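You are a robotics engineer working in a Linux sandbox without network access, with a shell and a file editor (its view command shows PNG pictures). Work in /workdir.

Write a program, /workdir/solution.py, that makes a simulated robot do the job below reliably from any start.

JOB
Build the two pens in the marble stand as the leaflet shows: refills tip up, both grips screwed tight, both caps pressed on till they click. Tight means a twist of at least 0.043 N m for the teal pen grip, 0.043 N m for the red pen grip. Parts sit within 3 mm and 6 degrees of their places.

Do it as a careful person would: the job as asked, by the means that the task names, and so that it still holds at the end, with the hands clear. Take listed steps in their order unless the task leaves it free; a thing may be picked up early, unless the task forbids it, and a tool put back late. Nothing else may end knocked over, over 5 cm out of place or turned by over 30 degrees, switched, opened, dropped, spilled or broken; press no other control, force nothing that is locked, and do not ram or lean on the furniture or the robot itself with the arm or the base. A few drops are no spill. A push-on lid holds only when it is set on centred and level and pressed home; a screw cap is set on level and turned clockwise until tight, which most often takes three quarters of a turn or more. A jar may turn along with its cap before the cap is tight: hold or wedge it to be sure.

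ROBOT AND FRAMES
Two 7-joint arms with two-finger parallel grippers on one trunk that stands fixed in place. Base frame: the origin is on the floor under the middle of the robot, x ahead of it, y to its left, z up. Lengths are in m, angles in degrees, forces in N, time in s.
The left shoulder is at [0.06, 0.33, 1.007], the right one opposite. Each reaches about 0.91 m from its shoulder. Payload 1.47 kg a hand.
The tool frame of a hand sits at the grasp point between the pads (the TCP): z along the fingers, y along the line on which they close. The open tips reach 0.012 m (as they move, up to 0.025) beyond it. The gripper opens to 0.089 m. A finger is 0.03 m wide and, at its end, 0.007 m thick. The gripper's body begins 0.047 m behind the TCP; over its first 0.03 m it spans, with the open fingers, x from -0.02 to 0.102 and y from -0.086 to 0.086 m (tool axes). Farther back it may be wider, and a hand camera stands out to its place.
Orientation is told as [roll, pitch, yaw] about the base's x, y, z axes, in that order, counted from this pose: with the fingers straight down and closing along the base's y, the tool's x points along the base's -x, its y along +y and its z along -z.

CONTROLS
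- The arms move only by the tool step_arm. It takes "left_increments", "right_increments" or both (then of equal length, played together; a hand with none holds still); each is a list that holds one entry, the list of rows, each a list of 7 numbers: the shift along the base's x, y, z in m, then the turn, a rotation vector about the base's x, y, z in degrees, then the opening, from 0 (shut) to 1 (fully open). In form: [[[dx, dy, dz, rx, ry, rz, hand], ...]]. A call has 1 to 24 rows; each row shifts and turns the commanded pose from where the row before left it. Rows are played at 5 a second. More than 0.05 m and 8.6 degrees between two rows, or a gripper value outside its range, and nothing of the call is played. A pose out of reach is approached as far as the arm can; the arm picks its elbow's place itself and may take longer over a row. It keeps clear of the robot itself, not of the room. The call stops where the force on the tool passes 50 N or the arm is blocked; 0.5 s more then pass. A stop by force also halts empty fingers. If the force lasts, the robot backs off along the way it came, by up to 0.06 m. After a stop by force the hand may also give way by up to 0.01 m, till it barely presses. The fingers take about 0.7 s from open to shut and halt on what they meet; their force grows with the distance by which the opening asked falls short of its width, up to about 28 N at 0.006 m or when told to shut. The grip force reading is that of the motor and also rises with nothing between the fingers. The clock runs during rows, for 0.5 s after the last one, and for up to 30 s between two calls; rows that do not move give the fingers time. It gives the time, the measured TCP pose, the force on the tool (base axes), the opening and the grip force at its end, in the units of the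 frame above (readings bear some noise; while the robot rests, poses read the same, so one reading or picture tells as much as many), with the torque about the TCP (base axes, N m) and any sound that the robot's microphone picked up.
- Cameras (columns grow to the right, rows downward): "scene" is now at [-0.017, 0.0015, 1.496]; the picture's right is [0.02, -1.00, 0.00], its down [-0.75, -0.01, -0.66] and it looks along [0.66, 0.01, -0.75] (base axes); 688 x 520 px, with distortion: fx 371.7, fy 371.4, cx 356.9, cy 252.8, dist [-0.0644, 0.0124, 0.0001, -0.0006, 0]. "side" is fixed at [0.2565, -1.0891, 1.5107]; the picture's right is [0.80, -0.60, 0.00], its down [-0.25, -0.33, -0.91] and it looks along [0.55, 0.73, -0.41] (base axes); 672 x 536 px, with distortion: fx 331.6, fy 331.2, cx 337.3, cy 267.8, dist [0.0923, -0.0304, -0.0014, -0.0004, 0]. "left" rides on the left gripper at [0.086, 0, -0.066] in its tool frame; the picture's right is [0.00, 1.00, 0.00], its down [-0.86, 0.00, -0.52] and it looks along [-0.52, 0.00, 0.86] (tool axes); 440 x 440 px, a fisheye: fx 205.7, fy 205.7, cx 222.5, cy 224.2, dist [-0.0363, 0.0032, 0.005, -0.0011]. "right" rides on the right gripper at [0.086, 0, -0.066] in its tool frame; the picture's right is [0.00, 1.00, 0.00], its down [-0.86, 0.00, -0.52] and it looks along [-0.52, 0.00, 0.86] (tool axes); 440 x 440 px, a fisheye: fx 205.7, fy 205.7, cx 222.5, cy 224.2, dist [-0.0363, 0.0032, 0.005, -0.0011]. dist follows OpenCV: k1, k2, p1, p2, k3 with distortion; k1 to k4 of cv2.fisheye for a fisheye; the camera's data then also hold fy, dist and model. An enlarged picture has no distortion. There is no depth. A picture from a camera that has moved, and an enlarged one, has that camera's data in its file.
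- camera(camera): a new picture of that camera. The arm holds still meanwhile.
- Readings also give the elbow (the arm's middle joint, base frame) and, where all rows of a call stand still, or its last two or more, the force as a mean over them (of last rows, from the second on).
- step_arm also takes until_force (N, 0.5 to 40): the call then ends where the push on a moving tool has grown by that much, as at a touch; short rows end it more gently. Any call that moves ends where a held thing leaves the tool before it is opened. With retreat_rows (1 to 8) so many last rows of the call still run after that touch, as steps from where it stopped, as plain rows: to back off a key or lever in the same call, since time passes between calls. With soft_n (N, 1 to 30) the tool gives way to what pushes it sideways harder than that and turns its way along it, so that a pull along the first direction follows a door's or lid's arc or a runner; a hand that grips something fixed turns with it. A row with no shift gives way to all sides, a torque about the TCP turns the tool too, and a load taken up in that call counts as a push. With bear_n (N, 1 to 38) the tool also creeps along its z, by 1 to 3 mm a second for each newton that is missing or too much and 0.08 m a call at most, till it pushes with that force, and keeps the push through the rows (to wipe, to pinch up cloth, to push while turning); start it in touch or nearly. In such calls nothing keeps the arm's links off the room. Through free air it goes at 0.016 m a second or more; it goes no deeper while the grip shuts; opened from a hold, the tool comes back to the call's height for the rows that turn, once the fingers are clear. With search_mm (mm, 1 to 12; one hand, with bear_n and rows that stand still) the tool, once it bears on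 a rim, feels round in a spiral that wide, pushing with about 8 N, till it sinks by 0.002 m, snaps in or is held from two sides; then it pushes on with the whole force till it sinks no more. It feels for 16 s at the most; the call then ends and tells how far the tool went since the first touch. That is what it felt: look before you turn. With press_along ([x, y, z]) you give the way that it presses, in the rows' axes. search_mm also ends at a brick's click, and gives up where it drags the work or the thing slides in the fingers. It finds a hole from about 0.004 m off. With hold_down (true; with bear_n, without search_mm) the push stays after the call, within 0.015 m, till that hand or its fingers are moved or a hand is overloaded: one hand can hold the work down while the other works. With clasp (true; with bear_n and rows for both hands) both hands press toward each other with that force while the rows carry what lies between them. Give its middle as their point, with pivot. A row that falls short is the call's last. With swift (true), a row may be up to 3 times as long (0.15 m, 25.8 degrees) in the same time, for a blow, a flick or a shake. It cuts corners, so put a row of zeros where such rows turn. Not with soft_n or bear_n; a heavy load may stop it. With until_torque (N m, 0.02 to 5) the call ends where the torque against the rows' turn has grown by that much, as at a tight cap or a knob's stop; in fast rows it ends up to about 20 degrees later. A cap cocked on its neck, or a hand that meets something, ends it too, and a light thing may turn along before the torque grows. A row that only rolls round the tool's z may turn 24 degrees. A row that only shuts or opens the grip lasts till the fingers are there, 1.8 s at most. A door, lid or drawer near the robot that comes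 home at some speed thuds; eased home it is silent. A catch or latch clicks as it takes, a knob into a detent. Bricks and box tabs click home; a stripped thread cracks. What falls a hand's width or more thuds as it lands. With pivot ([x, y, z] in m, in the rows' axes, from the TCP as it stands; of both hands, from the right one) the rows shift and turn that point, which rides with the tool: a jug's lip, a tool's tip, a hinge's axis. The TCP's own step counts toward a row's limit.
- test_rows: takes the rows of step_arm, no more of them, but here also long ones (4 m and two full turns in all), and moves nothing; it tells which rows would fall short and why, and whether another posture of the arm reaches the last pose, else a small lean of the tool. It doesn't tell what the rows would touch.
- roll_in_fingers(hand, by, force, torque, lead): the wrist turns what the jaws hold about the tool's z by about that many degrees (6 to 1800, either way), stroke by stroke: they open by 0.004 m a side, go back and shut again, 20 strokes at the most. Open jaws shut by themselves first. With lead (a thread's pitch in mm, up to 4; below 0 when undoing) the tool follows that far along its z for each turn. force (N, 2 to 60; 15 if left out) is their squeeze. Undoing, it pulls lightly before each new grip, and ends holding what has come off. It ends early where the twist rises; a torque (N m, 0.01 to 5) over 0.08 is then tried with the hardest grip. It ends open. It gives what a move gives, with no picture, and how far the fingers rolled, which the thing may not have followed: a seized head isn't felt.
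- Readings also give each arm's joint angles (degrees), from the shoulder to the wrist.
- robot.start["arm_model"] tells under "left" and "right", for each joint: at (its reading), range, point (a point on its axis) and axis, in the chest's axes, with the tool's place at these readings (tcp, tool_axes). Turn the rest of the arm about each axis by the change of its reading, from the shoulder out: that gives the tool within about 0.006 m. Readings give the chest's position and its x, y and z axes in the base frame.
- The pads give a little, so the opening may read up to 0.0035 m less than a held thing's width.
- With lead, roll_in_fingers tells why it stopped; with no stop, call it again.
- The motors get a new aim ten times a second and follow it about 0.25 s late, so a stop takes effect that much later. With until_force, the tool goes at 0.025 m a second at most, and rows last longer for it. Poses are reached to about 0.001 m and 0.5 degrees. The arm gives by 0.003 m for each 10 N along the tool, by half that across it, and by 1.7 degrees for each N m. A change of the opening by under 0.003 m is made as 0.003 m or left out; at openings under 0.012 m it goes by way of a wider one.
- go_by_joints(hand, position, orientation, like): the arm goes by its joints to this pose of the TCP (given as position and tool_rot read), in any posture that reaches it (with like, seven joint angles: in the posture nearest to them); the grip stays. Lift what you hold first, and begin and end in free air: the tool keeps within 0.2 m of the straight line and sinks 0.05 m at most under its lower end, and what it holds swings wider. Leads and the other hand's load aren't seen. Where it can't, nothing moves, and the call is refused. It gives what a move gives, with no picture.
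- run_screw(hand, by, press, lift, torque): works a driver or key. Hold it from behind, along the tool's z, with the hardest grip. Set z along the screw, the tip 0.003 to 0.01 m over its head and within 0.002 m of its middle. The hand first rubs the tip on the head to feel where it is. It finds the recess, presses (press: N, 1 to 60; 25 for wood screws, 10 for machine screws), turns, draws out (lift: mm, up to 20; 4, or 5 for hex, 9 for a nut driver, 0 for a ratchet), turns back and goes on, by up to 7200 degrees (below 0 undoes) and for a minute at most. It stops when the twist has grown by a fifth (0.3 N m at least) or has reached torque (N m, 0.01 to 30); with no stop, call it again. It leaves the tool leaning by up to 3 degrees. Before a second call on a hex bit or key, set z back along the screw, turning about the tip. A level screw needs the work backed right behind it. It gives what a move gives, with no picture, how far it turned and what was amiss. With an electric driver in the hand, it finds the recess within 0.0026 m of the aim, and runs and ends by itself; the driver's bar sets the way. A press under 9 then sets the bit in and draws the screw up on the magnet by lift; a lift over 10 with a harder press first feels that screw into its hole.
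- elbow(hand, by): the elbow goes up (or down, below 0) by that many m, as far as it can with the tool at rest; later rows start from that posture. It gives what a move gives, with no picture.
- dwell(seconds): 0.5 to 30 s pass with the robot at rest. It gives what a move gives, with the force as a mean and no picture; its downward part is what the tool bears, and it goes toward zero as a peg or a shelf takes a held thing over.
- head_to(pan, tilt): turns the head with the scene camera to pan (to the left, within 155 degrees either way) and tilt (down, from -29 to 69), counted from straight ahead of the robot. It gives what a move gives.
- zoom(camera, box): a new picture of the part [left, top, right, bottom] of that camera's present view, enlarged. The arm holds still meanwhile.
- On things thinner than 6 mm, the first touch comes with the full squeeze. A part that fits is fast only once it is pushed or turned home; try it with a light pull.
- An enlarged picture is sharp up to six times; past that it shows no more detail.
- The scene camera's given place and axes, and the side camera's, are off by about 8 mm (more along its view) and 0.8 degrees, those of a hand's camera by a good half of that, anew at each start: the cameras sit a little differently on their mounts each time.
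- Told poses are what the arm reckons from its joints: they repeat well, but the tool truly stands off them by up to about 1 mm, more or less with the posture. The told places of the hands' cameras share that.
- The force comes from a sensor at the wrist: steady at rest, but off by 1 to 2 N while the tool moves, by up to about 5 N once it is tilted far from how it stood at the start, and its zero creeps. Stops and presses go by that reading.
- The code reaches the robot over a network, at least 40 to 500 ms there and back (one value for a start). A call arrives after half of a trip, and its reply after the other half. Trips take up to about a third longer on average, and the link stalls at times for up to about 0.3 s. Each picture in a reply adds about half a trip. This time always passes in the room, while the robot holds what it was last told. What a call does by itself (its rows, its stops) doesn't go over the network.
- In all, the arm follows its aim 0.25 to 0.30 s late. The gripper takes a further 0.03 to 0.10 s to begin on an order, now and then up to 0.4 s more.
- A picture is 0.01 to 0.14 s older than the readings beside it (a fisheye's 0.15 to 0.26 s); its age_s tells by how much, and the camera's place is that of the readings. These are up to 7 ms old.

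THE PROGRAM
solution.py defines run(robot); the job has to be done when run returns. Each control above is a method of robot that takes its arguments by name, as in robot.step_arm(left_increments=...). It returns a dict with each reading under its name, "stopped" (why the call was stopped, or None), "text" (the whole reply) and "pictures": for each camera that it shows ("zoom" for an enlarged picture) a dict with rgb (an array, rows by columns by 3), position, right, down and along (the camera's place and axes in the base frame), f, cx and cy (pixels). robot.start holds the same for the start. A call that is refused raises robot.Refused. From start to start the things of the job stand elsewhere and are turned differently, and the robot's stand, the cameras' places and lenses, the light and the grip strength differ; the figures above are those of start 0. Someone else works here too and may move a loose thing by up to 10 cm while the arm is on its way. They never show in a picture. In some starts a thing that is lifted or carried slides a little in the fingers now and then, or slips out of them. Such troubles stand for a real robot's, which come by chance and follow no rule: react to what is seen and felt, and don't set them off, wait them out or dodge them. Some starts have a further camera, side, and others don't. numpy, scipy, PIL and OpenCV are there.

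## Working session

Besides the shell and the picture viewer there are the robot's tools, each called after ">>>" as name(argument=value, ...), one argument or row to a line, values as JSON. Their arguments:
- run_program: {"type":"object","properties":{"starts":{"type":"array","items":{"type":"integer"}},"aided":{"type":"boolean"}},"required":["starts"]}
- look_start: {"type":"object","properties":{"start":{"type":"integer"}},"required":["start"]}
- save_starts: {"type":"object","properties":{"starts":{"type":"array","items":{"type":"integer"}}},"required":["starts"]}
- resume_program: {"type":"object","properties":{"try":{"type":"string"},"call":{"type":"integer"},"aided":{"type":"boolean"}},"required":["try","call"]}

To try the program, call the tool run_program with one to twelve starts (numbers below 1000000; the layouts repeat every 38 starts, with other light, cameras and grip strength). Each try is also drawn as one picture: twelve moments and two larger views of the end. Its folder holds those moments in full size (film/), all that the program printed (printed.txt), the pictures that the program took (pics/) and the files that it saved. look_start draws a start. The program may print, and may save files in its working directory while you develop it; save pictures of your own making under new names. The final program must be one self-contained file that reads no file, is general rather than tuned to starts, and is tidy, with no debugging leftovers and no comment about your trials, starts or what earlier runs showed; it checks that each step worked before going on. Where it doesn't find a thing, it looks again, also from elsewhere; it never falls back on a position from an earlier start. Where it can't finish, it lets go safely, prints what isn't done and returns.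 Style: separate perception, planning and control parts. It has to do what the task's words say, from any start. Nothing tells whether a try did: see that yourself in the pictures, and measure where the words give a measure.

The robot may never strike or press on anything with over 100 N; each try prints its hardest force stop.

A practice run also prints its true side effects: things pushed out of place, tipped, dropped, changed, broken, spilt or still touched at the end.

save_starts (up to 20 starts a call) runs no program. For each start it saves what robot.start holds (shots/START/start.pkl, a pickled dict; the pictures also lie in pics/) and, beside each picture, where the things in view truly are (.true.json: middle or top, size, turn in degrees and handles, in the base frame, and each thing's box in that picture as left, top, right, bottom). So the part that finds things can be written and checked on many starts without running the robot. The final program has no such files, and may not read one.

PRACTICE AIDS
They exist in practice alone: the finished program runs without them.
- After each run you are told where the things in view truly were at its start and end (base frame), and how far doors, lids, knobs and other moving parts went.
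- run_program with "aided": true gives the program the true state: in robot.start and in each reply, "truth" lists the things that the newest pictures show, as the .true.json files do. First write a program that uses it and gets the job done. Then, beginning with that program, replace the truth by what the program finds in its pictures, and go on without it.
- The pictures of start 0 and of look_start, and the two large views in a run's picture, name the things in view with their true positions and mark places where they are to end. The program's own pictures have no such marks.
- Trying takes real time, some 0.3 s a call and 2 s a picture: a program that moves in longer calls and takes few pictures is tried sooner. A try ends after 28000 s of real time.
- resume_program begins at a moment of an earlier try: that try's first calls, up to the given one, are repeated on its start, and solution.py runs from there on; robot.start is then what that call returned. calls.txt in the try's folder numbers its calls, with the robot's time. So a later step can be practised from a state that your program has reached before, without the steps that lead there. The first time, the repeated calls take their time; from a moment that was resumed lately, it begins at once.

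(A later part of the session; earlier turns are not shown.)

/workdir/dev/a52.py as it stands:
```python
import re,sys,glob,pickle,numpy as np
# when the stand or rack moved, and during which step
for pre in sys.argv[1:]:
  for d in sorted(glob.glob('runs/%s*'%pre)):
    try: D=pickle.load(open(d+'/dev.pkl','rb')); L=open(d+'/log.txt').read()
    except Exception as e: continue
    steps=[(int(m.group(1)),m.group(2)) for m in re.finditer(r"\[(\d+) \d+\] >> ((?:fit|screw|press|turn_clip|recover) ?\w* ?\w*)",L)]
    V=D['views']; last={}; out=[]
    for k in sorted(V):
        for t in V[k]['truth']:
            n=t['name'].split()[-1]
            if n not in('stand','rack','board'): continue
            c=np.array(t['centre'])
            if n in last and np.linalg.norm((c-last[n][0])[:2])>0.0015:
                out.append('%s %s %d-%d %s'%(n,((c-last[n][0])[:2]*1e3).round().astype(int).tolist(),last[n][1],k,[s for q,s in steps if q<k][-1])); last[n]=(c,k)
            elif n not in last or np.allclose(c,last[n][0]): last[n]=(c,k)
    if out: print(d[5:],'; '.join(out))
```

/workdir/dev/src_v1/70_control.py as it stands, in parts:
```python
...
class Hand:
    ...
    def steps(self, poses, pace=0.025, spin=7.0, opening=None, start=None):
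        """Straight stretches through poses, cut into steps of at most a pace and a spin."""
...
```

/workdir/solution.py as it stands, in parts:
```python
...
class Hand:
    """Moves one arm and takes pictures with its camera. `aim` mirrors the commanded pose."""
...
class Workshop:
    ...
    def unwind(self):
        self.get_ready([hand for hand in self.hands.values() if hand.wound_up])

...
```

>>> run_program(
  starts=[354,355,356,357,358,359,360,361,362,363,364,365],
  aided=true,
)

```text
start 354: the program ran to its end; ended at 1160 s after 527 calls; force stops 0; side effects: none; picture: runs/045_start354/film.png
truly, at the start (base frame, m): teal pen barrel middle [0.552, 0.181, 0.794], turned -96.0 degrees; brass ring middle [0.594, -0.081, 0.744], turned -162.0 degrees; pen refill middle [0.503, 0.239, 0.809], turned -96.0 degrees; red pen barrel middle [0.558, 0.233, 0.794], turned -96.0 degrees; brass ring middle [0.416, 0.007, 0.744], turned -46.0 degrees; pen refill middle [0.497, 0.187, 0.809], turned -96.0 degrees; teal pen grip middle [0.448, 0.245, 0.78], turned -96.0 degrees; teal pen cap middle [0.532, 0.09, 0.748], turned -57.0 degrees; red pen grip middle [0.443, 0.193, 0.78], turned -96.0 degrees; red pen cap middle [0.534, -0.205, 0.76], turned 62.0 degrees; peg board middle [0.577, -0.172, 0.752], turned -90.0 degrees; marble pen stand middle [0.62, 0.035, 0.76], turned -90.0 degrees; barrel rack middle [0.5, 0.213, 0.754], turned -96.0 degrees; leaflet middle [0.793, 0.002, 0.873], turned -92.0 degrees
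truly, at the end (base frame, m): teal pen barrel middle [0.621, 0.08, 0.796], turned -91.0 degrees; brass ring middle [0.62, -0.01, 0.84], turned 117.0 degrees; pen refill middle [0.62, 0.08, 0.816], turned -109.0 degrees; red pen barrel middle [0.62, -0.01, 0.796], turned -150.0 degrees; brass ring middle [0.621, 0.08, 0.84], turned -107.0 degrees; pen refill middle [0.62, -0.01, 0.816], turned -120.0 degrees; teal pen grip middle [0.621, 0.08, 0.856], turned -112.0 degrees; teal pen cap middle [0.62, 0.08, 0.87], turned -91.0 degrees; red pen grip middle [0.62, -0.01, 0.856], turned -119.0 degrees; red pen cap middle [0.619, -0.01, 0.87], turned -92.0 degrees; leaflet middle [0.496, 0.73, 0.873], turned 90.0 degrees
clock 1159.3 calls 527

start 355: the program ran to its end; ended at 1078 s after 526 calls; force stops 0; side effects: none; picture: runs/045_start355/film.png
truly, at the start (base frame, m): teal pen barrel middle [0.641, 0.243, 0.794], turned -65.0 degrees; pen refill middle [0.57, 0.267, 0.809], turned -65.0 degrees; red pen barrel middle [0.619, 0.29, 0.794], turned -65.0 degrees; brass ring middle [0.603, -0.17, 0.744], turned 115.0 degrees; pen refill middle [0.592, 0.22, 0.809], turned -65.0 degrees; teal pen grip middle [0.52, 0.244, 0.78], turned -65.0 degrees; teal pen cap middle [0.46, -0.052, 0.76], turned 106.0 degrees; red pen grip middle [0.542, 0.197, 0.78], turned -65.0 degrees; red pen cap middle [0.541, 0.125, 0.748], turned -99.0 degrees; peg board middle [0.507, -0.085, 0.752], turned -90.0 degrees; marble pen stand middle [0.67, 0.035, 0.76], turned -90.0 degrees; barrel rack middle [0.581, 0.244, 0.754], turned -65.0 degrees
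truly, at the end (base frame, m): teal pen barrel middle [0.67, 0.08, 0.796], turned -91.0 degrees; brass ring middle [0.67, 0.08, 0.84], turned -170.0 degrees; pen refill middle [0.67, 0.08, 0.816], turned -76.0 degrees; red pen barrel middle [0.67, -0.01, 0.796], turned -91.0 degrees; brass ring middle [0.67, -0.01, 0.84], turned 135.0 degrees; pen refill middle [0.67, -0.01, 0.816], turned -81.0 degrees; teal pen grip middle [0.67, 0.08, 0.856], turned -80.0 degrees; teal pen cap middle [0.669, 0.08, 0.87], turned -91.0 degrees; red pen grip middle [0.67, -0.01, 0.856], turned -90.0 degrees; red pen cap middle [0.669, -0.01, 0.87], turned -88.0 degrees; leaflet middle [0.546, 0.73, 0.873], turned 90.0 degrees
clock 1078.1 calls 526

start 356: the program ran to its end; ended at 1164 s after 543 calls; force stops 0; side effects: none; picture: runs/045_start356/film.png
truly, at the start (base frame, m): teal pen barrel middle [0.625, 0.097, 0.794], turned -123.0 degrees; brass ring middle [0.429, -0.019, 0.744], turned -110.0 degrees; pen refill middle [0.607, 0.17, 0.809], turned -123.0 degrees; red pen barrel middle [0.654, 0.14, 0.794], turned -123.0 degrees; brass ring middle [0.542, -0.326, 0.744], turned -130.0 degrees; pen refill middle [0.579, 0.127, 0.809], turned -123.0 degrees; teal pen grip middle [0.561, 0.2, 0.78], turned -123.0 degrees; teal pen cap middle [0.51, -0.163, 0.748], turned 46.0 degrees; red pen grip middle [0.533, 0.157, 0.78], turned -123.0 degrees; red pen cap middle [0.615, -0.267, 0.75], turned -34.0 degrees; peg board middle [0.534, -0.253, 0.752], turned -88.0 degrees; marble pen stand middle [0.62, -0.065, 0.76], turned -90.0 degrees; barrel rack middle [0.593, 0.148, 0.754], turned -123.0 degrees; diamond border block middle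 [0.66, 0.36, 0.752], turned 89.0 degrees; leaflet middle [0.81, -0.042, 0.873], turned -92.0 degrees; letter w block middle [0.729, 0.284, 0.752], turned 86.0 degrees
truly, at the end (base frame, m): teal pen barrel middle [0.62, -0.02, 0.796], turned -150.0 degrees; brass ring middle [0.62, -0.02, 0.84], turned -143.0 degrees; pen refill middle [0.62, -0.11, 0.816], turned -141.0 degrees; red pen barrel middle [0.62, -0.11, 0.796], turned -150.0 degrees; brass ring middle [0.62, -0.11, 0.84], turned -21.0 degrees; pen refill middle [0.62, -0.019, 0.816], turned -132.0 degrees; teal pen grip middle [0.62, -0.02, 0.856], turned -140.0 degrees; teal pen cap middle [0.619, -0.02, 0.87], turned -90.0 degrees; red pen grip middle [0.62, -0.11, 0.856], turned -140.0 degrees; red pen cap middle [0.619, -0.11, 0.87], turned -88.0 degrees; leaflet middle [0.496, 0.63, 0.873], turned 90.0 degrees
clock 1164.0 calls 543

start 357: the program ran to its end; ended at 1288 s after 591 calls; force stops 0; side effects: none; picture: runs/045_start357/film.png
truly, at the start (base frame, m): teal pen barrel middle [0.72, 0.23, 0.794], turned -72.0 degrees; brass ring middle [0.66, 0.096, 0.744], turned 163.0 degrees; pen refill middle [0.652, 0.263, 0.809], turned -72.0 degrees; red pen barrel middle [0.705, 0.28, 0.794], turned -72.0 degrees; brass ring middle [0.602, 0.064, 0.744], turned 153.0 degrees; pen refill middle [0.668, 0.214, 0.809], turned -72.0 degrees; teal pen grip middle [0.6, 0.247, 0.78], turned -72.0 degrees; teal pen cap middle [0.682, 0.047, 0.748], turned -109.0 degrees; red pen grip middle [0.615, 0.197, 0.78], turned -72.0 degrees; red pen cap middle [0.628, -0.112, 0.748], turned 56.0 degrees; barrel rack middle [0.66, 0.238, 0.754], turned -72.0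 degrees; peg board middle [0.72, -0.15, 0.752], turned -90.0 degrees; marble pen stand middle [0.77, 0.035, 0.76], turned -90.0 degrees
truly, at the end (base frame, m): teal pen barrel middle [0.77, 0.079, 0.796], turned -90.0 degrees; brass ring middle [0.77, -0.011, 0.84], turned 143.0 degrees; pen refill middle [0.77, -0.01, 0.816], turned 166.0 degrees; red pen barrel middle [0.77, -0.011, 0.796], turned 30.0 degrees; brass ring middle [0.77, 0.08, 0.84], turned 148.0 degrees; pen refill middle [0.771, 0.079, 0.816], turned -98.0 degrees; teal pen grip middle [0.77, 0.079, 0.856], turned -75.0 degrees; teal pen cap middle [0.769, 0.08, 0.87], turned -91.0 degrees; red pen grip middle [0.77, -0.011, 0.856], turned -82.0 degrees; red pen cap middle [0.769, -0.011, 0.87], turned -88.0 degrees
clock 1287.8 calls 591

start 358: the program ran to its end; ended at 1301 s after 694 calls; force stops 0; side effects: none; picture: runs/045_start358/film.png
truly, at the start (base frame, m): teal pen barrel middle [0.655, 0.2, 0.794], turned -120.0 degrees; brass ring middle [0.66, -0.144, 0.756], turned -117.0 degrees; pen refill middle [0.634, 0.273, 0.809], turned -120.0 degrees; red pen barrel middle [0.681, 0.245, 0.794], turned -120.0 degrees; brass ring middle [0.516, -0.088, 0.744], turned -68.0 degrees; pen refill middle [0.607, 0.228, 0.809], turned -120.0 degrees; teal pen grip middle [0.586, 0.3, 0.78], turned -120.0 degrees; teal pen cap middle [0.533, 0.143, 0.748], turned 86.0 degrees; red pen grip middle [0.56, 0.255, 0.78], turned -120.0 degrees; red pen cap middle [0.528, 0.07, 0.748], turned -54.0 degrees; barrel rack middle [0.62, 0.25, 0.754], turned -120.0 degrees; diamond border block middle [0.71, 0.46, 0.752], turned 89.0 degrees; leaflet middle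 [0.546, 0.73, 0.873], turned 90.0 degrees; peg board middle [0.65, -0.132, 0.752], turned -104.0 degrees; marble pen stand middle [0.67, 0.035, 0.76], turned -90.0 degrees; letter w block middle [0.779, 0.384, 0.752], turned 86.0 degrees
truly, at the end (base frame, m): teal pen barrel middle [0.67, 0.08, 0.796], turned -90.0 degrees; brass ring middle [0.67, -0.01, 0.84], turned -168.0 degrees; pen refill middle [0.67, -0.01, 0.816], turned -133.0 degrees; red pen barrel middle [0.67, -0.01, 0.796], turned -150.0 degrees; brass ring middle [0.67, 0.08, 0.84], turned -71.0 degrees; pen refill middle [0.669, 0.081, 0.816], turned -132.0 degrees; teal pen grip middle [0.67, 0.08, 0.856], turned -90.0 degrees; teal pen cap middle [0.669, 0.08, 0.87], turned -90.0 degrees; red pen grip middle [0.67, -0.01, 0.856], turned -156.0 degrees; red pen cap middle [0.669, -0.01, 0.87], turned -89.0 degrees; leaflet middle [0.546, 0.73, 0.873], turned 90.0 degrees
[84] Trouble with getting the teal pen's barrel put in place: the left hand did not arrive: stopped in row 22 (left hand): the held thing left the tool; the commanded pose is now the measured one.
[172] Trouble with getting the red pen's barrel put in place: the left hand did not arrive: stopped in row 9 (left hand): the held thing left the tool; the commanded pose is now the measured one.
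[232] Trouble with getting the teal pen's ring put in place: the ring is not where it was.
[296] Trouble with getting the red pen's ring put in place: the right hand did not arrive: stopped in row 23 (right hand): the held thing left the tool; the commanded pose is now the measured one.
clock 1301.2 calls 694

start 359: the program ran to its end; ended at 1031 s after 561 calls; force stops 0; side effects: none; picture: runs/045_start359/film.png
truly, at the start (base frame, m): teal pen barrel middle [0.684, 0.049, 0.794], turned -114.0 degrees; brass ring middle [0.59, -0.303, 0.744], turned 180.0 degrees; pen refill middle [0.654, 0.119, 0.809], turned -114.0 degrees; red pen barrel middle [0.704, 0.097, 0.794], turned -114.0 degrees; brass ring middle [0.687, -0.322, 0.756], turned -82.0 degrees; pen refill middle [0.633, 0.071, 0.809], turned -114.0 degrees; teal pen grip middle [0.604, 0.141, 0.78], turned -114.0 degrees; teal pen cap middle [0.493, -0.222, 0.748], turned -122.0 degrees; red pen grip middle [0.583, 0.093, 0.78], turned -114.0 degrees; red pen cap middle [0.486, -0.038, 0.748], turned -22.0 degrees; barrel rack middle [0.644, 0.095, 0.754], turned -114.0 degrees; diamond border block middle [0.71, 0.31, 0.752], turned 89.0 degrees
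truly, at the end (base frame, m): teal pen barrel middle [0.67, -0.07, 0.796], turned -150.0 degrees; brass ring middle [0.67, -0.07, 0.84], turned -139.0 degrees; pen refill middle [0.671, -0.16, 0.816], turned -130.0 degrees; red pen barrel middle [0.67, -0.16, 0.796], turned -150.0 degrees; brass ring middle [0.671, -0.16, 0.84], turned 31.0 degrees; pen refill middle [0.67, -0.07, 0.816], turned -104.0 degrees; teal pen grip middle [0.67, -0.07, 0.856], turned -129.0 degrees; teal pen cap middle [0.669, -0.07, 0.87], turned -89.0 degrees; red pen grip middle [0.67, -0.16, 0.856], turned -121.0 degrees; red pen cap middle [0.669, -0.16, 0.87], turned -88.0 degrees; leaflet middle [0.546, 0.58, 0.873], turned 90.0 degrees
[461] Trouble with getting the red pen's cap put in place: the left hand did not arrive: stopped in row 19 (left hand): the held thing left the tool; the commanded pose is now the measured one.
clock 1030.5 calls 561

start 360: the program ran to its end; ended at 1119 s after 574 calls; force stops 0; side effects: none; picture: runs/045_start360/film.png
truly, at the start (base frame, m): teal pen barrel middle [0.682, 0.232, 0.794], turned -117.0 degrees; brass ring middle [0.611, 0.132, 0.744], turned -73.0 degrees; pen refill middle [0.657, 0.304, 0.809], turned -117.0 degrees; red pen barrel middle [0.706, 0.278, 0.794], turned -117.0 degrees; brass ring middle [0.573, -0.02, 0.744], turned 113.0 degrees; pen refill middle [0.633, 0.258, 0.809], turned -117.0 degrees; teal pen grip middle [0.608, 0.329, 0.78], turned -117.0 degrees; teal pen cap middle [0.663, 0.106, 0.748], turned -170.0 degrees; red pen grip middle [0.584, 0.283, 0.78], turned -117.0 degrees; red pen cap middle [0.698, -0.028, 0.748], turned 68.0 degrees; barrel rack middle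 [0.645, 0.281, 0.754], turned -117.0 degrees; peg board middle [0.72, -0.1, 0.752], turned -90.0 degrees; marble pen stand middle [0.77, 0.085, 0.76], turned -90.0 degrees
truly, at the end (base frame, m): teal pen barrel middle [0.77, 0.13, 0.796], turned -91.0 degrees; brass ring middle [0.77, 0.04, 0.84], turned -53.0 degrees; pen refill middle [0.771, 0.129, 0.816], turned -122.0 degrees; red pen barrel middle [0.77, 0.04, 0.796], turned -90.0 degrees; brass ring middle [0.77, 0.13, 0.84], turned 133.0 degrees; pen refill middle [0.77, 0.04, 0.816], turned -157.0 degrees; teal pen grip middle [0.77, 0.13, 0.856], turned -121.0 degrees; teal pen cap middle [0.769, 0.13, 0.87], turned -91.0 degrees; red pen grip middle [0.77, 0.04, 0.856], turned -131.0 degrees; red pen cap middle [0.769, 0.04, 0.87], turned -92.0 degrees
clock 1118.8 calls 574

start 361: the program ran to its end; ended at 1149 s after 546 calls; force stops 0; side effects: none; picture: runs/045_start361/film.png
truly, at the start (base frame, m): teal pen barrel middle [0.771, 0.245, 0.794], turned -85.0 degrees; brass ring middle [0.579, -0.033, 0.744], turned -95.0 degrees; pen refill middle [0.711, 0.292, 0.809], turned -85.0 degrees; red pen barrel middle [0.766, 0.297, 0.794], turned -85.0 degrees; brass ring middle [0.607, -0.076, 0.744], turned -154.0 degrees; pen refill middle [0.716, 0.24, 0.809], turned -85.0 degrees; teal pen grip middle [0.657, 0.287, 0.78], turned -85.0 degrees; teal pen cap middle [0.685, 0.098, 0.748], turned -173.0 degrees; red pen grip middle [0.661, 0.235, 0.78], turned -85.0 degrees; red pen cap middle [0.652, 0.042, 0.748], turned 94.0 degrees; peg board middle [0.72, -0.1, 0.752], turned -90.0 degrees; barrel rack middle [0.714, 0.266, 0.754], turned -85.0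 degrees; marble pen stand middle [0.77, 0.085, 0.76], turned -90.0 degrees
truly, at the end (base frame, m): teal pen barrel middle [0.77, 0.13, 0.796], turned -91.0 degrees; brass ring middle [0.769, 0.04, 0.84], turned -115.0 degrees; pen refill middle [0.769, 0.04, 0.816], turned -98.0 degrees; red pen barrel middle [0.77, 0.04, 0.796], turned -90.0 degrees; brass ring middle [0.77, 0.13, 0.84], turned -137.0 degrees; pen refill middle [0.77, 0.13, 0.816], turned -90.0 degrees; teal pen grip middle [0.77, 0.13, 0.856], turned -89.0 degrees; teal pen cap middle [0.769, 0.13, 0.87], turned -91.0 degrees; red pen grip middle [0.77, 0.04, 0.856], turned -59.0 degrees; red pen cap middle [0.769, 0.04, 0.87], turned -93.0 degrees
clock 1148.7 calls 546

start 362: the program ran to its end; ended at 1108 s after 580 calls; force stops 0; side effects: none; picture: runs/045_start362/film.png
truly, at the start (base frame, m): teal pen barrel middle [0.749, 0.172, 0.794], turned -116.0 degrees; brass ring middle [0.692, -0.153, 0.756], turned 53.0 degrees; pen refill middle [0.722, 0.243, 0.809], turned -116.0 degrees; red pen barrel middle [0.772, 0.219, 0.794], turned -116.0 degrees; brass ring middle [0.6, 0.112, 0.744], turned 29.0 degrees; pen refill middle [0.699, 0.196, 0.809], turned -116.0 degrees; teal pen grip middle [0.673, 0.267, 0.78], turned -116.0 degrees; teal pen cap middle [0.63, -0.083, 0.748], turned -117.0 degrees; red pen grip middle [0.65, 0.22, 0.78], turned -116.0 degrees; red pen cap middle [0.646, 0.006, 0.748], turned -150.0 degrees; leaflet middle [0.646, 0.73, 0.873], turned 90.0 degrees; barrel rack middle [0.711, 0.219, 0.754], turned -116.0 degrees; diamond border block middle [0.81, 0.46, 0.752], turned 89.0 degrees
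truly, at the end (base frame, m): teal pen barrel middle [0.77, 0.08, 0.796], turned -91.0 degrees; brass ring middle [0.77, 0.079, 0.84], turned 72.0 degrees; pen refill middle [0.77, -0.01, 0.816], turned -120.0 degrees; red pen barrel middle [0.77, -0.01, 0.796], turned -90.0 degrees; brass ring middle [0.77, -0.011, 0.84], turned 16.0 degrees; pen refill middle [0.77, 0.079, 0.816], turned -122.0 degrees; teal pen grip middle [0.77, 0.08, 0.856], turned -161.0 degrees; teal pen cap middle [0.769, 0.08, 0.87], turned -89.0 degrees; red pen grip middle [0.77, -0.01, 0.856], turned -140.0 degrees; red pen cap middle [0.769, -0.01, 0.87], turned -91.0 degrees
clock 1108.0 calls 580

start 363: the program ran to its end; ended at 1146 s after 554 calls; force stops 0; side effects: none; picture: runs/045_start363/film.png
truly, at the start (base frame, m): teal pen barrel middle [0.681, 0.162, 0.794], turned -122.0 degrees; brass ring middle [0.625, 0.038, 0.744], turned 145.0 degrees; pen refill middle [0.662, 0.235, 0.809], turned -122.0 degrees; red pen barrel middle [0.709, 0.206, 0.794], turned -122.0 degrees; brass ring middle [0.527, -0.203, 0.744], turned 68.0 degrees; pen refill middle [0.634, 0.19, 0.809], turned -122.0 degrees; teal pen grip middle [0.615, 0.264, 0.78], turned -122.0 degrees; teal pen cap middle [0.566, -0.076, 0.76], turned 165.0 degrees; red pen grip middle [0.588, 0.219, 0.78], turned -122.0 degrees; red pen cap middle [0.541, 0.068, 0.748], turned -152.0 degrees; peg board middle [0.588, -0.099, 0.752], turned -67.0 degrees; barrel rack middle [0.648, 0.213, 0.754], turned -122.0 degrees; marble pen stand middle [0.72, -0.015, 0.76], turned -90.0 degrees
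truly, at the end (base frame, m): teal pen barrel middle [0.72, 0.03, 0.796], turned -90.0 degrees; brass ring middle [0.72, -0.06, 0.84], turned 133.0 degrees; pen refill middle [0.72, -0.061, 0.816], turned -131.0 degrees; red pen barrel middle [0.72, -0.06, 0.796], turned -150.0 degrees; brass ring middle [0.72, 0.03, 0.84], turned 90.0 degrees; pen refill middle [0.72, 0.03, 0.816], turned -130.0 degrees; teal pen grip middle [0.72, 0.03, 0.856], turned -140.0 degrees; teal pen cap middle [0.719, 0.03, 0.87], turned -88.0 degrees; red pen grip middle [0.72, -0.06, 0.856], turned -140.0 degrees; red pen cap middle [0.719, -0.06, 0.87], turned -89.0 degrees; leaflet middle [0.596, 0.68, 0.873], turned 90.0 degrees
clock 1146.0 calls 554

start 364: the program ran to its end; ended at 988 s after 515 calls; force stops 0; side effects: none; picture: runs/045_start364/film.png
truly, at the start (base frame, m): teal pen barrel middle [0.665, 0.271, 0.794], turned -61.0 degrees; brass ring middle [0.487, 0.123, 0.744], turned -121.0 degrees; pen refill middle [0.592, 0.291, 0.809], turned -61.0 degrees; red pen barrel middle [0.64, 0.317, 0.794], turned -61.0 degrees; pen refill middle [0.617, 0.245, 0.809], turned -61.0 degrees; teal pen grip middle [0.544, 0.264, 0.78], turned -61.0 degrees; teal pen cap middle [0.535, 0.014, 0.748], turned 129.0 degrees; red pen grip middle [0.569, 0.219, 0.78], turned -61.0 degrees; red pen cap middle [0.505, 0.056, 0.748], turned 139.0 degrees; peg board middle [0.62, -0.1, 0.752], turned -90.0 degrees; marble pen stand middle [0.67, 0.085, 0.76], turned -90.0 degrees; barrel rack middle [0.604, 0.268, 0.754], turned -61.0 degrees
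truly, at the end (base frame, m): teal pen barrel middle [0.67, 0.13, 0.796], turned -90.0 degrees; brass ring middle [0.67, 0.04, 0.84], turned -141.0 degrees; pen refill middle [0.67, 0.04, 0.816], turned -76.0 degrees; red pen barrel middle [0.67, 0.04, 0.796], turned -91.0 degrees; brass ring middle [0.671, 0.13, 0.84], turned 149.0 degrees; pen refill middle [0.671, 0.13, 0.816], turned -72.0 degrees; teal pen grip middle [0.67, 0.13, 0.856], turned -80.0 degrees; teal pen cap middle [0.669, 0.13, 0.87], turned -91.0 degrees; red pen grip middle [0.67, 0.04, 0.856], turned -80.0 degrees; red pen cap middle [0.669, 0.04, 0.87], turned -88.0 degrees
clock 988.2 calls 515

start 365: the program ran to its end; ended at 1334 s after 588 calls; force stops 0; side effects: none; picture: runs/045_start365/film.png
truly, at the start (base frame, m): teal pen barrel middle [0.639, 0.148, 0.794], turned -86.0 degrees; brass ring middle [0.621, -0.067, 0.744], turned -22.0 degrees; pen refill middle [0.581, 0.197, 0.809], turned -86.0 degrees; red pen barrel middle [0.636, 0.2, 0.794], turned -86.0 degrees; brass ring middle [0.516, -0.154, 0.744], turned -38.0 degrees; pen refill middle [0.584, 0.145, 0.809], turned -86.0 degrees; teal pen grip middle [0.526, 0.193, 0.78], turned -86.0 degrees; teal pen cap middle [0.558, -0.017, 0.748], turned -2.0 degrees; red pen grip middle [0.53, 0.142, 0.78], turned -86.0 degrees; red pen cap middle [0.747, -0.198, 0.748], turned 5.0 degrees; barrel rack middle [0.583, 0.171, 0.754], turned -86.0 degrees; peg board middle [0.67, -0.2, 0.752], turned -90.0 degrees; marble pen stand middle [0.72, -0.015, 0.76], turned -90.0 degrees; diamond border block middle [0.76, 0.41, 0.752], turned 89.0 degrees; letter w block middle [0.829, 0.334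, 0.752], turned 86.0 degrees
truly, at the end (base frame, m): teal pen barrel middle [0.72, 0.03, 0.796], turned -90.0 degrees; brass ring middle [0.72, 0.03, 0.84], turned -12.0 degrees; pen refill middle [0.719, 0.03, 0.816], turned -108.0 degrees; red pen barrel middle [0.72, -0.06, 0.796], turned -90.0 degrees; brass ring middle [0.72, -0.059, 0.84], turned -17.0 degrees; pen refill middle [0.72, -0.06, 0.816], turned -105.0 degrees; teal pen grip middle [0.72, 0.03, 0.856], turned -111.0 degrees; teal pen cap middle [0.719, 0.03, 0.87], turned -89.0 degrees; red pen grip middle [0.72, -0.06, 0.856], turned -87.0 degrees; red pen cap middle [0.719, -0.06, 0.87], turned -88.0 degrees; leaflet middle [0.596, 0.68, 0.873], turned 90.0 degrees
[151] Trouble with getting the red pen's ring put in place: the ring is not where it was.
clock 1334.1 calls 588
```

```bash
cd /workdir; python dev/a56.py 045 2>/dev/null | sed -E 's/find_on_pen@[0-9]+; //g'; python dev/a52.py 045 | cut -c1-150
grep -c "dev hooks\|development hooks" solution.py
```

```text
045354 unwind 1; clipturns 4; Fmax 23
045355 search 1; unwind 1; clipturns 3; Fmax 26
045356 clipturns 5; Fmax 27
045357 search 2; clipturns 3; Fmax 13
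045358 insert +3; approach +5; put 1; clipturns 5; heard ['thud', 'snap', 'snap']; refind@232; Fmax 21
045359 insert +1; approach +1; clipturns 4; Fmax 29
045360 search 1; clipturns 3; Fmax 23
045361 search 1; clipturns 3; Fmax 26
045362 search 1; clipturns 3; Fmax 21
045363 clipturns 3; Fmax 26
045364 unwind 1; clipturns 3; Fmax 21
045365 approach +2; clipturns 3; refind@151; Fmax 23
045_start355 rack [294, -824] 122-127 fit ring teal; rack [-294, 824] 129-144 fit ring teal
045_start364 rack [271, -798] 116-121 fit ring teal; rack [-271, 798] 123-135 fit ring teal
1
```

>>> run_program(
  starts=[366,367,368,369,370,371,372,373,374,375,377,379],
  aided=true,
)

```text
start 366: the program ran to its end; ended at 1036 s after 565 calls; force stops 0; side effects: none; picture: runs/046_start366/film.png
truly, at the start (base frame, m): teal pen barrel middle [0.634, 0.09, 0.794], turned -98.0 degrees; brass ring middle [0.581, 0.008, 0.744], turned 140.0 degrees; pen refill middle [0.587, 0.149, 0.809], turned -98.0 degrees; red pen barrel middle [0.641, 0.141, 0.794], turned -98.0 degrees; brass ring middle [0.493, 0.019, 0.744], turned 29.0 degrees; pen refill middle [0.579, 0.098, 0.809], turned -98.0 degrees; teal pen grip middle [0.533, 0.157, 0.78], turned -98.0 degrees; teal pen cap middle [0.532, -0.164, 0.748], turned -54.0 degrees; red pen grip middle [0.525, 0.106, 0.78], turned -98.0 degrees; red pen cap middle [0.548, -0.068, 0.748], turned -49.0 degrees; barrel rack middle [0.583, 0.123, 0.754], turned -98.0 degrees; marble pen stand middle [0.67, -0.065, 0.76], turned -90.0 degrees; peg board middle [0.62, -0.25, 0.752], turned -90.0 degrees; diamond border block middle [0.71, 0.36, 0.752], turned 89.0 degrees; leaflet middle [0.546, 0.63, 0.873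], turned 90.0 degrees; letter w block middle [0.779, 0.284, 0.752], turned 86.0 degrees
truly, at the end (base frame, m): teal pen barrel middle [0.67, -0.02, 0.796], turned -90.0 degrees; brass ring middle [0.67, -0.02, 0.84], turned 132.0 degrees; pen refill middle [0.67, -0.11, 0.816], turned -118.0 degrees; red pen barrel middle [0.67, -0.11, 0.796], turned -150.0 degrees; brass ring middle [0.67, -0.11, 0.84], turned -23.0 degrees; pen refill middle [0.67, -0.02, 0.816], turned -107.0 degrees; teal pen grip middle [0.67, -0.02, 0.856], turned -111.0 degrees; teal pen cap middle [0.669, -0.02, 0.87], turned -88.0 degrees; red pen grip middle [0.67, -0.11, 0.856], turned -121.0 degrees; red pen cap middle [0.669, -0.11, 0.87], turned -90.0 degrees; leaflet middle [0.546, 0.63, 0.873], turned 90.0 degrees
clock 1036.2 calls 565

start 367: the program ran to its end; ended at 1034 s after 543 calls; force stops 0; side effects: none; picture: runs/046_start367/film.png
truly, at the start (base frame, m): teal pen barrel middle [0.735, 0.195, 0.794], turned -79.0 degrees; brass ring middle [0.688, -0.191, 0.744], turned 105.0 degrees; pen refill middle [0.671, 0.235, 0.809], turned -79.0 degrees; red pen barrel middle [0.725, 0.246, 0.794], turned -79.0 degrees; brass ring middle [0.545, -0.017, 0.744], turned 118.0 degrees; pen refill middle [0.681, 0.184, 0.809], turned -79.0 degrees; teal pen grip middle [0.617, 0.225, 0.78], turned -79.0 degrees; teal pen cap middle [0.606, 0.052, 0.748], turned 28.0 degrees; red pen grip middle [0.627, 0.174, 0.78], turned -79.0 degrees; red pen cap middle [0.503, -0.057, 0.748], turned 47.0 degrees; peg board middle [0.584, -0.115, 0.752], turned -108.0 degrees; barrel rack middle [0.676, 0.21, 0.754], turned -79.0 degrees
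truly, at the end (base frame, m): teal pen barrel middle [0.72, 0.08, 0.796], turned -90.0 degrees; brass ring middle [0.72, -0.011, 0.84], turned 120.0 degrees; pen refill middle [0.72, -0.01, 0.816], turned -96.0 degrees; red pen barrel middle [0.72, -0.01, 0.796], turned -90.0 degrees; brass ring middle [0.72, 0.08, 0.84], turned 156.0 degrees; pen refill middle [0.72, 0.08, 0.816], turned -72.0 degrees; teal pen grip middle [0.72, 0.08, 0.856], turned -92.0 degrees; teal pen cap middle [0.719, 0.08, 0.87], turned -90.0 degrees; red pen grip middle [0.72, -0.01, 0.856], turned -100.0 degrees; red pen cap middle [0.719, -0.011, 0.87], turned -89.0 degrees
clock 1033.6 calls 543

start 368: the program ran to its end; ended at 967 s after 530 calls; force stops 0; side effects: none; picture: runs/046_start368/film.png
truly, at the start (base frame, m): teal pen barrel middle [0.683, 0.128, 0.794], turned -101.0 degrees; brass ring middle [0.706, -0.261, 0.744], turned -12.0 degrees; pen refill middle [0.64, 0.189, 0.809], turned -101.0 degrees; red pen barrel middle [0.694, 0.179, 0.794], turned -101.0 degrees; brass ring middle [0.537, 0.055, 0.744], turned -66.0 degrees; pen refill middle [0.629, 0.138, 0.809], turned -101.0 degrees; teal pen grip middle [0.586, 0.2, 0.78], turned -101.0 degrees; teal pen cap middle [0.599, -0.151, 0.748], turned 35.0 degrees; red pen grip middle [0.576, 0.149, 0.78], turned -101.0 degrees; red pen cap middle [0.693, -0.32, 0.748], turned 90.0 degrees; diamond border block middle [0.71, 0.36, 0.752], turned 89.0 degrees; leaflet middle [0.546, 0.63, 0.873], turned 90.0 degrees; marble pen stand middle [0.67, -0.065, 0.76], turned -90.0 degrees; barrel rack middle [0.635, 0.164, 0.754], turned -101.0 degrees; letter w block middle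 [0.779, 0.362, 0.752], turned 87.0 degrees; letter r block middle [0.779, 0.44, 0.752], turned 94.0 degrees
truly, at the end (base frame, m): teal pen barrel middle [0.67, -0.02, 0.796], turned -90.0 degrees; brass ring middle [0.67, -0.11, 0.84], turned 4.0 degrees; pen refill middle [0.67, -0.11, 0.816], turned -119.0 degrees; red pen barrel middle [0.67, -0.11, 0.796], turned -150.0 degrees; brass ring middle [0.67, -0.02, 0.84], turned -77.0 degrees; pen refill middle [0.67, -0.02, 0.816], turned -108.0 degrees; teal pen grip middle [0.67, -0.02, 0.856], turned -119.0 degrees; teal pen cap middle [0.669, -0.02, 0.87], turned -89.0 degrees; red pen grip middle [0.67, -0.11, 0.856], turned -127.0 degrees; red pen cap middle [0.669, -0.11, 0.87], turned -89.0 degrees; leaflet middle [0.546, 0.63, 0.873], turned 90.0 degrees
clock 967.4 calls 530

start 369: the program ran to its end; ended at 1058 s after 512 calls; force stops 0; side effects: none; picture: runs/046_start369/film.png
truly, at the start (base frame, m): teal pen barrel middle [0.643, 0.168, 0.794], turned -101.0 degrees; brass ring middle [0.645, -0.125, 0.744], turned -80.0 degrees; pen refill middle [0.599, 0.229, 0.809], turned -101.0 degrees; red pen barrel middle [0.653, 0.219, 0.794], turned -101.0 degrees; brass ring middle [0.543, -0.12, 0.756], turned -44.0 degrees; pen refill middle [0.589, 0.178, 0.809], turned -101.0 degrees; teal pen grip middle [0.545, 0.24, 0.78], turned -101.0 degrees; teal pen cap middle [0.536, -0.176, 0.748], turned 33.0 degrees; red pen grip middle [0.535, 0.189, 0.78], turned -101.0 degrees; red pen cap middle [0.505, 0.076, 0.748], turned 57.0 degrees; peg board middle [0.536, -0.082, 0.752], turned -101.0 degrees; barrel rack middle [0.594, 0.204, 0.754], turned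 -101.0 degrees
truly, at the end (base frame, m): teal pen barrel middle [0.67, 0.08, 0.796], turned -90.0 degrees; brass ring middle [0.67, 0.08, 0.84], turned -72.0 degrees; pen refill middle [0.671, 0.08, 0.816], turned -120.0 degrees; red pen barrel middle [0.67, -0.01, 0.796], turned -90.0 degrees; brass ring middle [0.67, -0.011, 0.84], turned 85.0 degrees; pen refill middle [0.67, -0.01, 0.816], turned -120.0 degrees; teal pen grip middle [0.67, 0.08, 0.856], turned -117.0 degrees; teal pen cap middle [0.669, 0.08, 0.87], turned -88.0 degrees; red pen grip middle [0.67, -0.01, 0.856], turned -119.0 degrees; red pen cap middle [0.669, -0.01, 0.87], turned -89.0 degrees; leaflet middle [0.546, 0.73, 0.873], turned 90.0 degrees
clock 1058.1 calls 512

start 370: the program ran to its end; ended at 1180 s after 523 calls; force stops 0; side effects: none; picture: runs/046_start370/film.png
truly, at the start (base frame, m): teal pen barrel middle [0.607, 0.177, 0.794], turned -113.0 degrees; brass ring middle [0.541, 0.041, 0.744], turned -145.0 degrees; pen refill middle [0.577, 0.246, 0.809], turned -113.0 degrees; red pen barrel middle [0.628, 0.225, 0.794], turned -113.0 degrees; brass ring middle [0.519, -0.038, 0.744], turned 38.0 degrees; pen refill middle [0.557, 0.199, 0.809], turned -113.0 degrees; teal pen grip middle [0.527, 0.268, 0.78], turned -113.0 degrees; teal pen cap middle [0.701, -0.08, 0.748], turned 154.0 degrees; red pen grip middle [0.506, 0.221, 0.78], turned -113.0 degrees; red pen cap middle [0.569, -0.067, 0.748], turned -87.0 degrees; barrel rack middle [0.567, 0.223, 0.754], turned -113.0 degrees; peg board middle [0.605, -0.152, 0.752], turned -74.0 degrees
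truly, at the end (base frame, m): teal pen barrel middle [0.67, 0.08, 0.796], turned -90.0 degrees; brass ring middle [0.671, 0.08, 0.84], turned -146.0 degrees; pen refill middle [0.67, 0.08, 0.816], turned -131.0 degrees; red pen barrel middle [0.67, -0.01, 0.796], turned -90.0 degrees; brass ring middle [0.669, -0.01, 0.84], turned 30.0 degrees; pen refill middle [0.67, -0.01, 0.816], turned -130.0 degrees; teal pen grip middle [0.67, 0.08, 0.856], turned -130.0 degrees; teal pen cap middle [0.669, 0.08, 0.87], turned -92.0 degrees; red pen grip middle [0.67, -0.01, 0.856], turned -130.0 degrees; red pen cap middle [0.669, -0.01, 0.87], turned -93.0 degrees; leaflet middle [0.546, 0.73, 0.873], turned 90.0 degrees
clock 1179.6 calls 523

start 371: the program ran to its end; ended at 1137 s after 571 calls; force stops 0; side effects: none; picture: runs/046_start371/film.png
truly, at the start (base frame, m): teal pen barrel middle [0.733, 0.144, 0.794], turned -69.0 degrees; pen refill middle [0.663, 0.173, 0.809], turned -69.0 degrees; red pen barrel middle [0.715, 0.192, 0.794], turned -69.0 degrees; pen refill middle [0.682, 0.124, 0.809], turned -69.0 degrees; teal pen grip middle [0.612, 0.154, 0.78], turned -69.0 degrees; teal pen cap middle [0.657, -0.192, 0.748], turned 9.0 degrees; red pen grip middle [0.63, 0.105, 0.78], turned -69.0 degrees; red pen cap middle [0.635, 0.016, 0.748], turned -2.0 degrees; peg board middle [0.595, -0.245, 0.752], turned -82.0 degrees; marble pen stand middle [0.72, -0.065, 0.76], turned -90.0 degrees; barrel rack middle [0.672, 0.149, 0.754], turned -69.0 degrees
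truly, at the end (base frame, m): teal pen barrel middle [0.72, -0.02, 0.796], turned -90.0 degrees; brass ring middle [0.72, -0.02, 0.84], turned 163.0 degrees; pen refill middle [0.72, -0.11, 0.816], turned -105.0 degrees; red pen barrel middle [0.72, -0.11, 0.796], turned -150.0 degrees; brass ring middle [0.72, -0.111, 0.84], turned -74.0 degrees; pen refill middle [0.72, -0.02, 0.816], turned -72.0 degrees; teal pen grip middle [0.72, -0.02, 0.856], turned -89.0 degrees; teal pen cap middle [0.719, -0.02, 0.87], turned -90.0 degrees; red pen grip middle [0.72, -0.11, 0.856], turned -83.0 degrees; red pen cap middle [0.719, -0.11, 0.87], turned -91.0 degrees; leaflet middle [0.596, 0.63, 0.873], turned 90.0 degrees
clock 1136.6 calls 571

start 372: the program ran to its end; ended at 1172 s after 528 calls; force stops 0; side effects: none; picture: runs/046_start372/film.png
truly, at the start (base frame, m): teal pen barrel middle [0.63, 0.249, 0.794], turned -56.0 degrees; brass ring middle [0.474, 0.035, 0.744], turned -120.0 degrees; pen refill middle [0.555, 0.261, 0.809], turned -56.0 degrees; red pen barrel middle [0.601, 0.292, 0.794], turned -56.0 degrees; brass ring middle [0.407, 0.028, 0.744], turned 92.0 degrees; pen refill middle [0.585, 0.218, 0.809], turned -56.0 degrees; teal pen grip middle [0.51, 0.23, 0.78], turned -56.0 degrees; teal pen cap middle [0.683, -0.202, 0.748], turned 41.0 degrees; red pen grip middle [0.539, 0.187, 0.78], turned -56.0 degrees; red pen cap middle [0.57, -0.075, 0.748], turned 35.0 degrees; peg board middle [0.57, -0.15, 0.752], turned -90.0 degrees; marble pen stand middle [0.62, 0.035, 0.76], turned -90.0 degrees; barrel rack middle [0.57, 0.24, 0.754], turned -56.0 degrees
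truly, at the end (base frame, m): teal pen barrel middle [0.62, 0.08, 0.796], turned -90.0 degrees; brass ring middle [0.62, 0.08, 0.84], turned -155.0 degrees; pen refill middle [0.62, -0.01, 0.816], turned -72.0 degrees; red pen barrel middle [0.62, -0.01, 0.796], turned -150.0 degrees; brass ring middle [0.62, -0.01, 0.84], turned 121.0 degrees; pen refill middle [0.62, 0.08, 0.816], turned -71.0 degrees; teal pen grip middle [0.62, 0.08, 0.856], turned -71.0 degrees; teal pen cap middle [0.619, 0.08, 0.87], turned -88.0 degrees; red pen grip middle [0.62, -0.01, 0.856], turned -72.0 degrees; red pen cap middle [0.619, -0.01, 0.87], turned -89.0 degrees; leaflet middle [0.496, 0.73, 0.873], turned 90.0 degrees
clock 1171.5 calls 528

start 373: the program ran to its end; ended at 1014 s after 536 calls; force stops 0; side effects: none; picture: runs/046_start373/film.png
truly, at the start (base frame, m): teal pen barrel middle [0.669, 0.115, 0.794], turned -78.0 degrees; brass ring middle [0.551, -0.158, 0.744], turned 175.0 degrees; pen refill middle [0.604, 0.154, 0.809], turned -78.0 degrees; red pen barrel middle [0.658, 0.166, 0.794], turned -78.0 degrees; brass ring middle [0.768, -0.232, 0.744], turned 161.0 degrees; pen refill middle [0.615, 0.103, 0.809], turned -78.0 degrees; teal pen grip middle [0.55, 0.142, 0.78], turned -78.0 degrees; teal pen cap middle [0.717, -0.178, 0.748], turned 67.0 degrees; red pen grip middle [0.561, 0.091, 0.78], turned -78.0 degrees; red pen cap middle [0.597, -0.23, 0.754], turned 128.0 degrees; leaflet middle [0.596, -0.93, 0.873], turned 90.0 degrees; barrel rack middle [0.61, 0.129, 0.754], turned -78.0 degrees; lantern roof middle [0.77, -0.735, 0.768], turned 93.0 degrees
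truly, at the end (base frame, m): teal pen barrel middle [0.72, -0.02, 0.796], turned -90.0 degrees; brass ring middle [0.72, -0.11, 0.84], turned 130.0 degrees; pen refill middle [0.72, -0.11, 0.816], turned -94.0 degrees; red pen barrel middle [0.72, -0.11, 0.796], turned -90.0 degrees; brass ring middle [0.719, -0.02, 0.84], turned 169.0 degrees; pen refill middle [0.719, -0.02, 0.816], turned -84.0 degrees; teal pen grip middle [0.72, -0.02, 0.856], turned -88.0 degrees; teal pen cap middle [0.719, -0.02, 0.87], turned -89.0 degrees; red pen grip middle [0.72, -0.11, 0.856], turned -96.0 degrees; red pen cap middle [0.719, -0.11, 0.87], turned -90.0 degrees; leaflet middle [0.596, 0.63, 0.873], turned 90.0 degrees
clock 1014.2 calls 536

start 374: the program ran to its end; ended at 971 s after 503 calls; force stops 0; side effects: none; picture: runs/046_start374/film.png
truly, at the start (base frame, m): teal pen barrel middle [0.544, 0.129, 0.794], turned -120.0 degrees; brass ring middle [0.494, -0.053, 0.744], turned -85.0 degrees; pen refill middle [0.523, 0.201, 0.809], turned -120.0 degrees; red pen barrel middle [0.57, 0.173, 0.794], turned -120.0 degrees; brass ring middle [0.493, -0.101, 0.744], turned -29.0 degrees; pen refill middle [0.496, 0.156, 0.809], turned -120.0 degrees; teal pen grip middle [0.475, 0.229, 0.78], turned -120.0 degrees; teal pen cap middle [0.538, -0.263, 0.76], turned 138.0 degrees; red pen grip middle [0.449, 0.184, 0.78], turned -120.0 degrees; red pen cap middle [0.427, 0.035, 0.748], turned -129.0 degrees; barrel rack middle [0.509, 0.179, 0.754], turned -120.0 degrees; diamond border block middle [0.66, 0.41, 0.752], turned 89.0 degrees; letter w block middle [0.729, 0.334, 0.752], turned 86.0 degrees; letter w block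 middle [0.729, 0.412, 0.752], turned 87.0 degrees; leaflet middle [0.496, 0.68, 0.873], turned 90.0 degrees; marble pen stand middle [0.62, -0.015, 0.76], turned -90.0 degrees
truly, at the end (base frame, m): teal pen barrel middle [0.62, 0.03, 0.796], turned -90.0 degrees; brass ring middle [0.62, -0.06, 0.84], turned -55.0 degrees; pen refill middle [0.62, 0.03, 0.816], turned -134.0 degrees; red pen barrel middle [0.62, -0.06, 0.796], turned -151.0 degrees; brass ring middle [0.62, 0.03, 0.84], turned -15.0 degrees; pen refill middle [0.62, -0.06, 0.816], turned -145.0 degrees; teal pen grip middle [0.62, 0.03, 0.856], turned -144.0 degrees; teal pen cap middle [0.619, 0.03, 0.87], turned -90.0 degrees; red pen grip middle [0.62, -0.06, 0.856], turned -152.0 degrees; red pen cap middle [0.619, -0.06, 0.87], turned -90.0 degrees; leaflet middle [0.496, 0.68, 0.873], turned 90.0 degrees
clock 971.0 calls 503

start 375: the program ran to its end; ended at 1076 s after 544 calls; force stops 1, the hardest at 50 N; side effects: none; picture: runs/046_start375/film.png
truly, at the start (base frame, m): teal pen barrel middle [0.721, 0.188, 0.794], turned -87.0 degrees; brass ring middle [0.606, 0.054, 0.744], turned -1.0 degrees; pen refill middle [0.664, 0.238, 0.809], turned -87.0 degrees; red pen barrel middle [0.719, 0.24, 0.794], turned -87.0 degrees; brass ring middle [0.577, -0.144, 0.744], turned -150.0 degrees; pen refill middle [0.667, 0.186, 0.809], turned -87.0 degrees; teal pen grip middle [0.609, 0.235, 0.78], turned -87.0 degrees; teal pen cap middle [0.63, -0.032, 0.748], turned -134.0 degrees; red pen grip middle [0.612, 0.183, 0.78], turned -87.0 degrees; red pen cap middle [0.581, -0.104, 0.748], turned 3.0 degrees; peg board middle [0.67, -0.15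, 0.752], turned -90.0 degrees; marble pen stand middle [0.72, 0.035, 0.76], turned -90.0 degrees; barrel rack middle [0.665, 0.212, 0.754], turned -87.0 degrees
truly, at the end (base frame, m): teal pen barrel middle [0.72, 0.08, 0.796], turned -91.0 degrees; brass ring middle [0.719, 0.08, 0.84], turned 79.0 degrees; pen refill middle [0.72, -0.011, 0.816], turned -99.0 degrees; red pen barrel middle [0.72, -0.01, 0.796], turned -90.0 degrees; brass ring middle [0.72, -0.01, 0.84], turned -68.0 degrees; pen refill middle [0.72, 0.08, 0.816], turned -98.0 degrees; teal pen grip middle [0.72, 0.08, 0.856], turned -111.0 degrees; teal pen cap middle [0.719, 0.08, 0.87], turned -91.0 degrees; red pen grip middle [0.72, -0.01, 0.856], turned -99.0 degrees; red pen cap middle [0.719, -0.01, 0.87], turned -88.0 degrees
clock 1076.0 calls 544

start 377: the program ran to its end; ended at 1305 s after 664 calls; force stops 0; side effects: none; picture: runs/046_start377/film.png
truly, at the start (base frame, m): teal pen barrel middle [0.726, 0.177, 0.794], turned -97.0 degrees; brass ring middle [0.595, 0.122, 0.744], turned 139.0 degrees; pen refill middle [0.677, 0.235, 0.809], turned -97.0 degrees; red pen barrel middle [0.732, 0.229, 0.794], turned -97.0 degrees; brass ring middle [0.532, -0.149, 0.744], turned -72.0 degrees; pen refill middle [0.671, 0.183, 0.809], turned -97.0 degrees; teal pen grip middle [0.623, 0.242, 0.78], turned -97.0 degrees; teal pen cap middle [0.744, -0.183, 0.748], turned -176.0 degrees; red pen grip middle [0.616, 0.19, 0.78], turned -97.0 degrees; red pen cap middle [0.551, 0.011, 0.748], turned -73.0 degrees; barrel rack middle [0.674, 0.209, 0.754], turned -97.0 degrees; diamond border block middle [0.76, 0.41, 0.752], turned 89.0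 degrees; peg board middle [0.67, -0.2, 0.752], turned -90.0 degrees; letter w block middle [0.829, 0.334, 0.752], turned 86.0 degrees; leaflet middle [0.596, 0.68, 0.873], turned 90.0 degrees; letter w block middle [0.829, 0.412, 0.752], turned 87.0 degrees
truly, at the end (base frame, m): teal pen barrel middle [0.72, 0.03, 0.796], turned -90.0 degrees; brass ring middle [0.72, 0.03, 0.84], turned 120.0 degrees; pen refill middle [0.72, -0.061, 0.816], turned -117.0 degrees; red pen barrel middle [0.72, -0.06, 0.796], turned 150.0 degrees; brass ring middle [0.719, -0.06, 0.84], turned -84.0 degrees; pen refill middle [0.72, 0.03, 0.816], turned -108.0 degrees; teal pen grip middle [0.72, 0.03, 0.856], turned -111.0 degrees; teal pen cap middle [0.719, 0.03, 0.87], turned -90.0 degrees; red pen grip middle [0.72, -0.06, 0.856], turned -126.0 degrees; red pen cap middle [0.719, -0.06, 0.87], turned -91.0 degrees; leaflet middle [0.596, 0.68, 0.873], turned 90.0 degrees
[112] Trouble with getting the red pen's barrel put in place: the left hand did not arrive: stopped in row 14 (left hand): the held thing left the tool; the commanded pose is now the measured one.
[571] Trouble with getting the red pen's cap put in place: the left hand did not arrive: stopped in row 18 (left hand): the held thing left the tool; the commanded pose is now the measured one.
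clock 1304.8 calls 664

start 379: the program ran to its end; ended at 1367 s after 619 calls; force stops 0; side effects: none; picture: runs/046_start379/film.png
truly, at the start (base frame, m): teal pen barrel middle [0.669, 0.094, 0.794], turned -109.0 degrees; brass ring middle [0.565, -0.295, 0.744], turned 46.0 degrees; pen refill middle [0.634, 0.161, 0.809], turned -109.0 degrees; red pen barrel middle [0.686, 0.143, 0.794], turned -109.0 degrees; brass ring middle [0.517, -0.142, 0.744], turned 165.0 degrees; pen refill middle [0.617, 0.112, 0.809], turned -109.0 degrees; teal pen grip middle [0.582, 0.179, 0.78], turned -109.0 degrees; teal pen cap middle [0.748, -0.297, 0.748], turned 99.0 degrees; red pen grip middle [0.565, 0.13, 0.78], turned -109.0 degrees; red pen cap middle [0.518, -0.047, 0.748], turned 64.0 degrees; barrel rack middle [0.625, 0.136, 0.754], turned -109.0 degrees; marble pen stand middle [0.72, -0.065, 0.76], turned -90.0 degrees; peg board middle [0.696, -0.232, 0.752], turned -99.0 degrees; diamond border block middle [0.76, 0.36, 0.752], turned 89.0 degrees; letter w block middle [0.829, 0.284, 0.752], turned 86.0 degrees; leaflet middle [0.596, 0.63, 0.873], turned 90.0 degrees
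truly, at the end (base frame, m): teal pen barrel middle [0.72, -0.02, 0.796], turned -91.0 degrees; brass ring middle [0.72, -0.02, 0.84], turned 68.0 degrees; pen refill middle [0.72, -0.02, 0.816], turned -120.0 degrees; red pen barrel middle [0.72, -0.11, 0.796], turned -151.0 degrees; brass ring middle [0.719, -0.11, 0.84], turned -155.0 degrees; pen refill middle [0.719, -0.111, 0.816], turned -133.0 degrees; teal pen grip middle [0.72, -0.02, 0.856], turned -130.0 degrees; teal pen cap middle [0.719, -0.02, 0.87], turned -91.0 degrees; red pen grip middle [0.72, -0.11, 0.856], turned -129.0 degrees; red pen cap middle [0.719, -0.11, 0.87], turned -88.0 degrees; leaflet middle [0.596, 0.63, 0.873], turned 90.0 degrees
[158] Trouble with getting the red pen's ring put in place: the ring is not where it was.
[433] Trouble with getting the teal pen's cap put in place: the fingers met something beside the cap.
[474] Trouble with getting the teal pen's cap put in place: the fingers met something beside the cap.
clock 1366.7 calls 619
```

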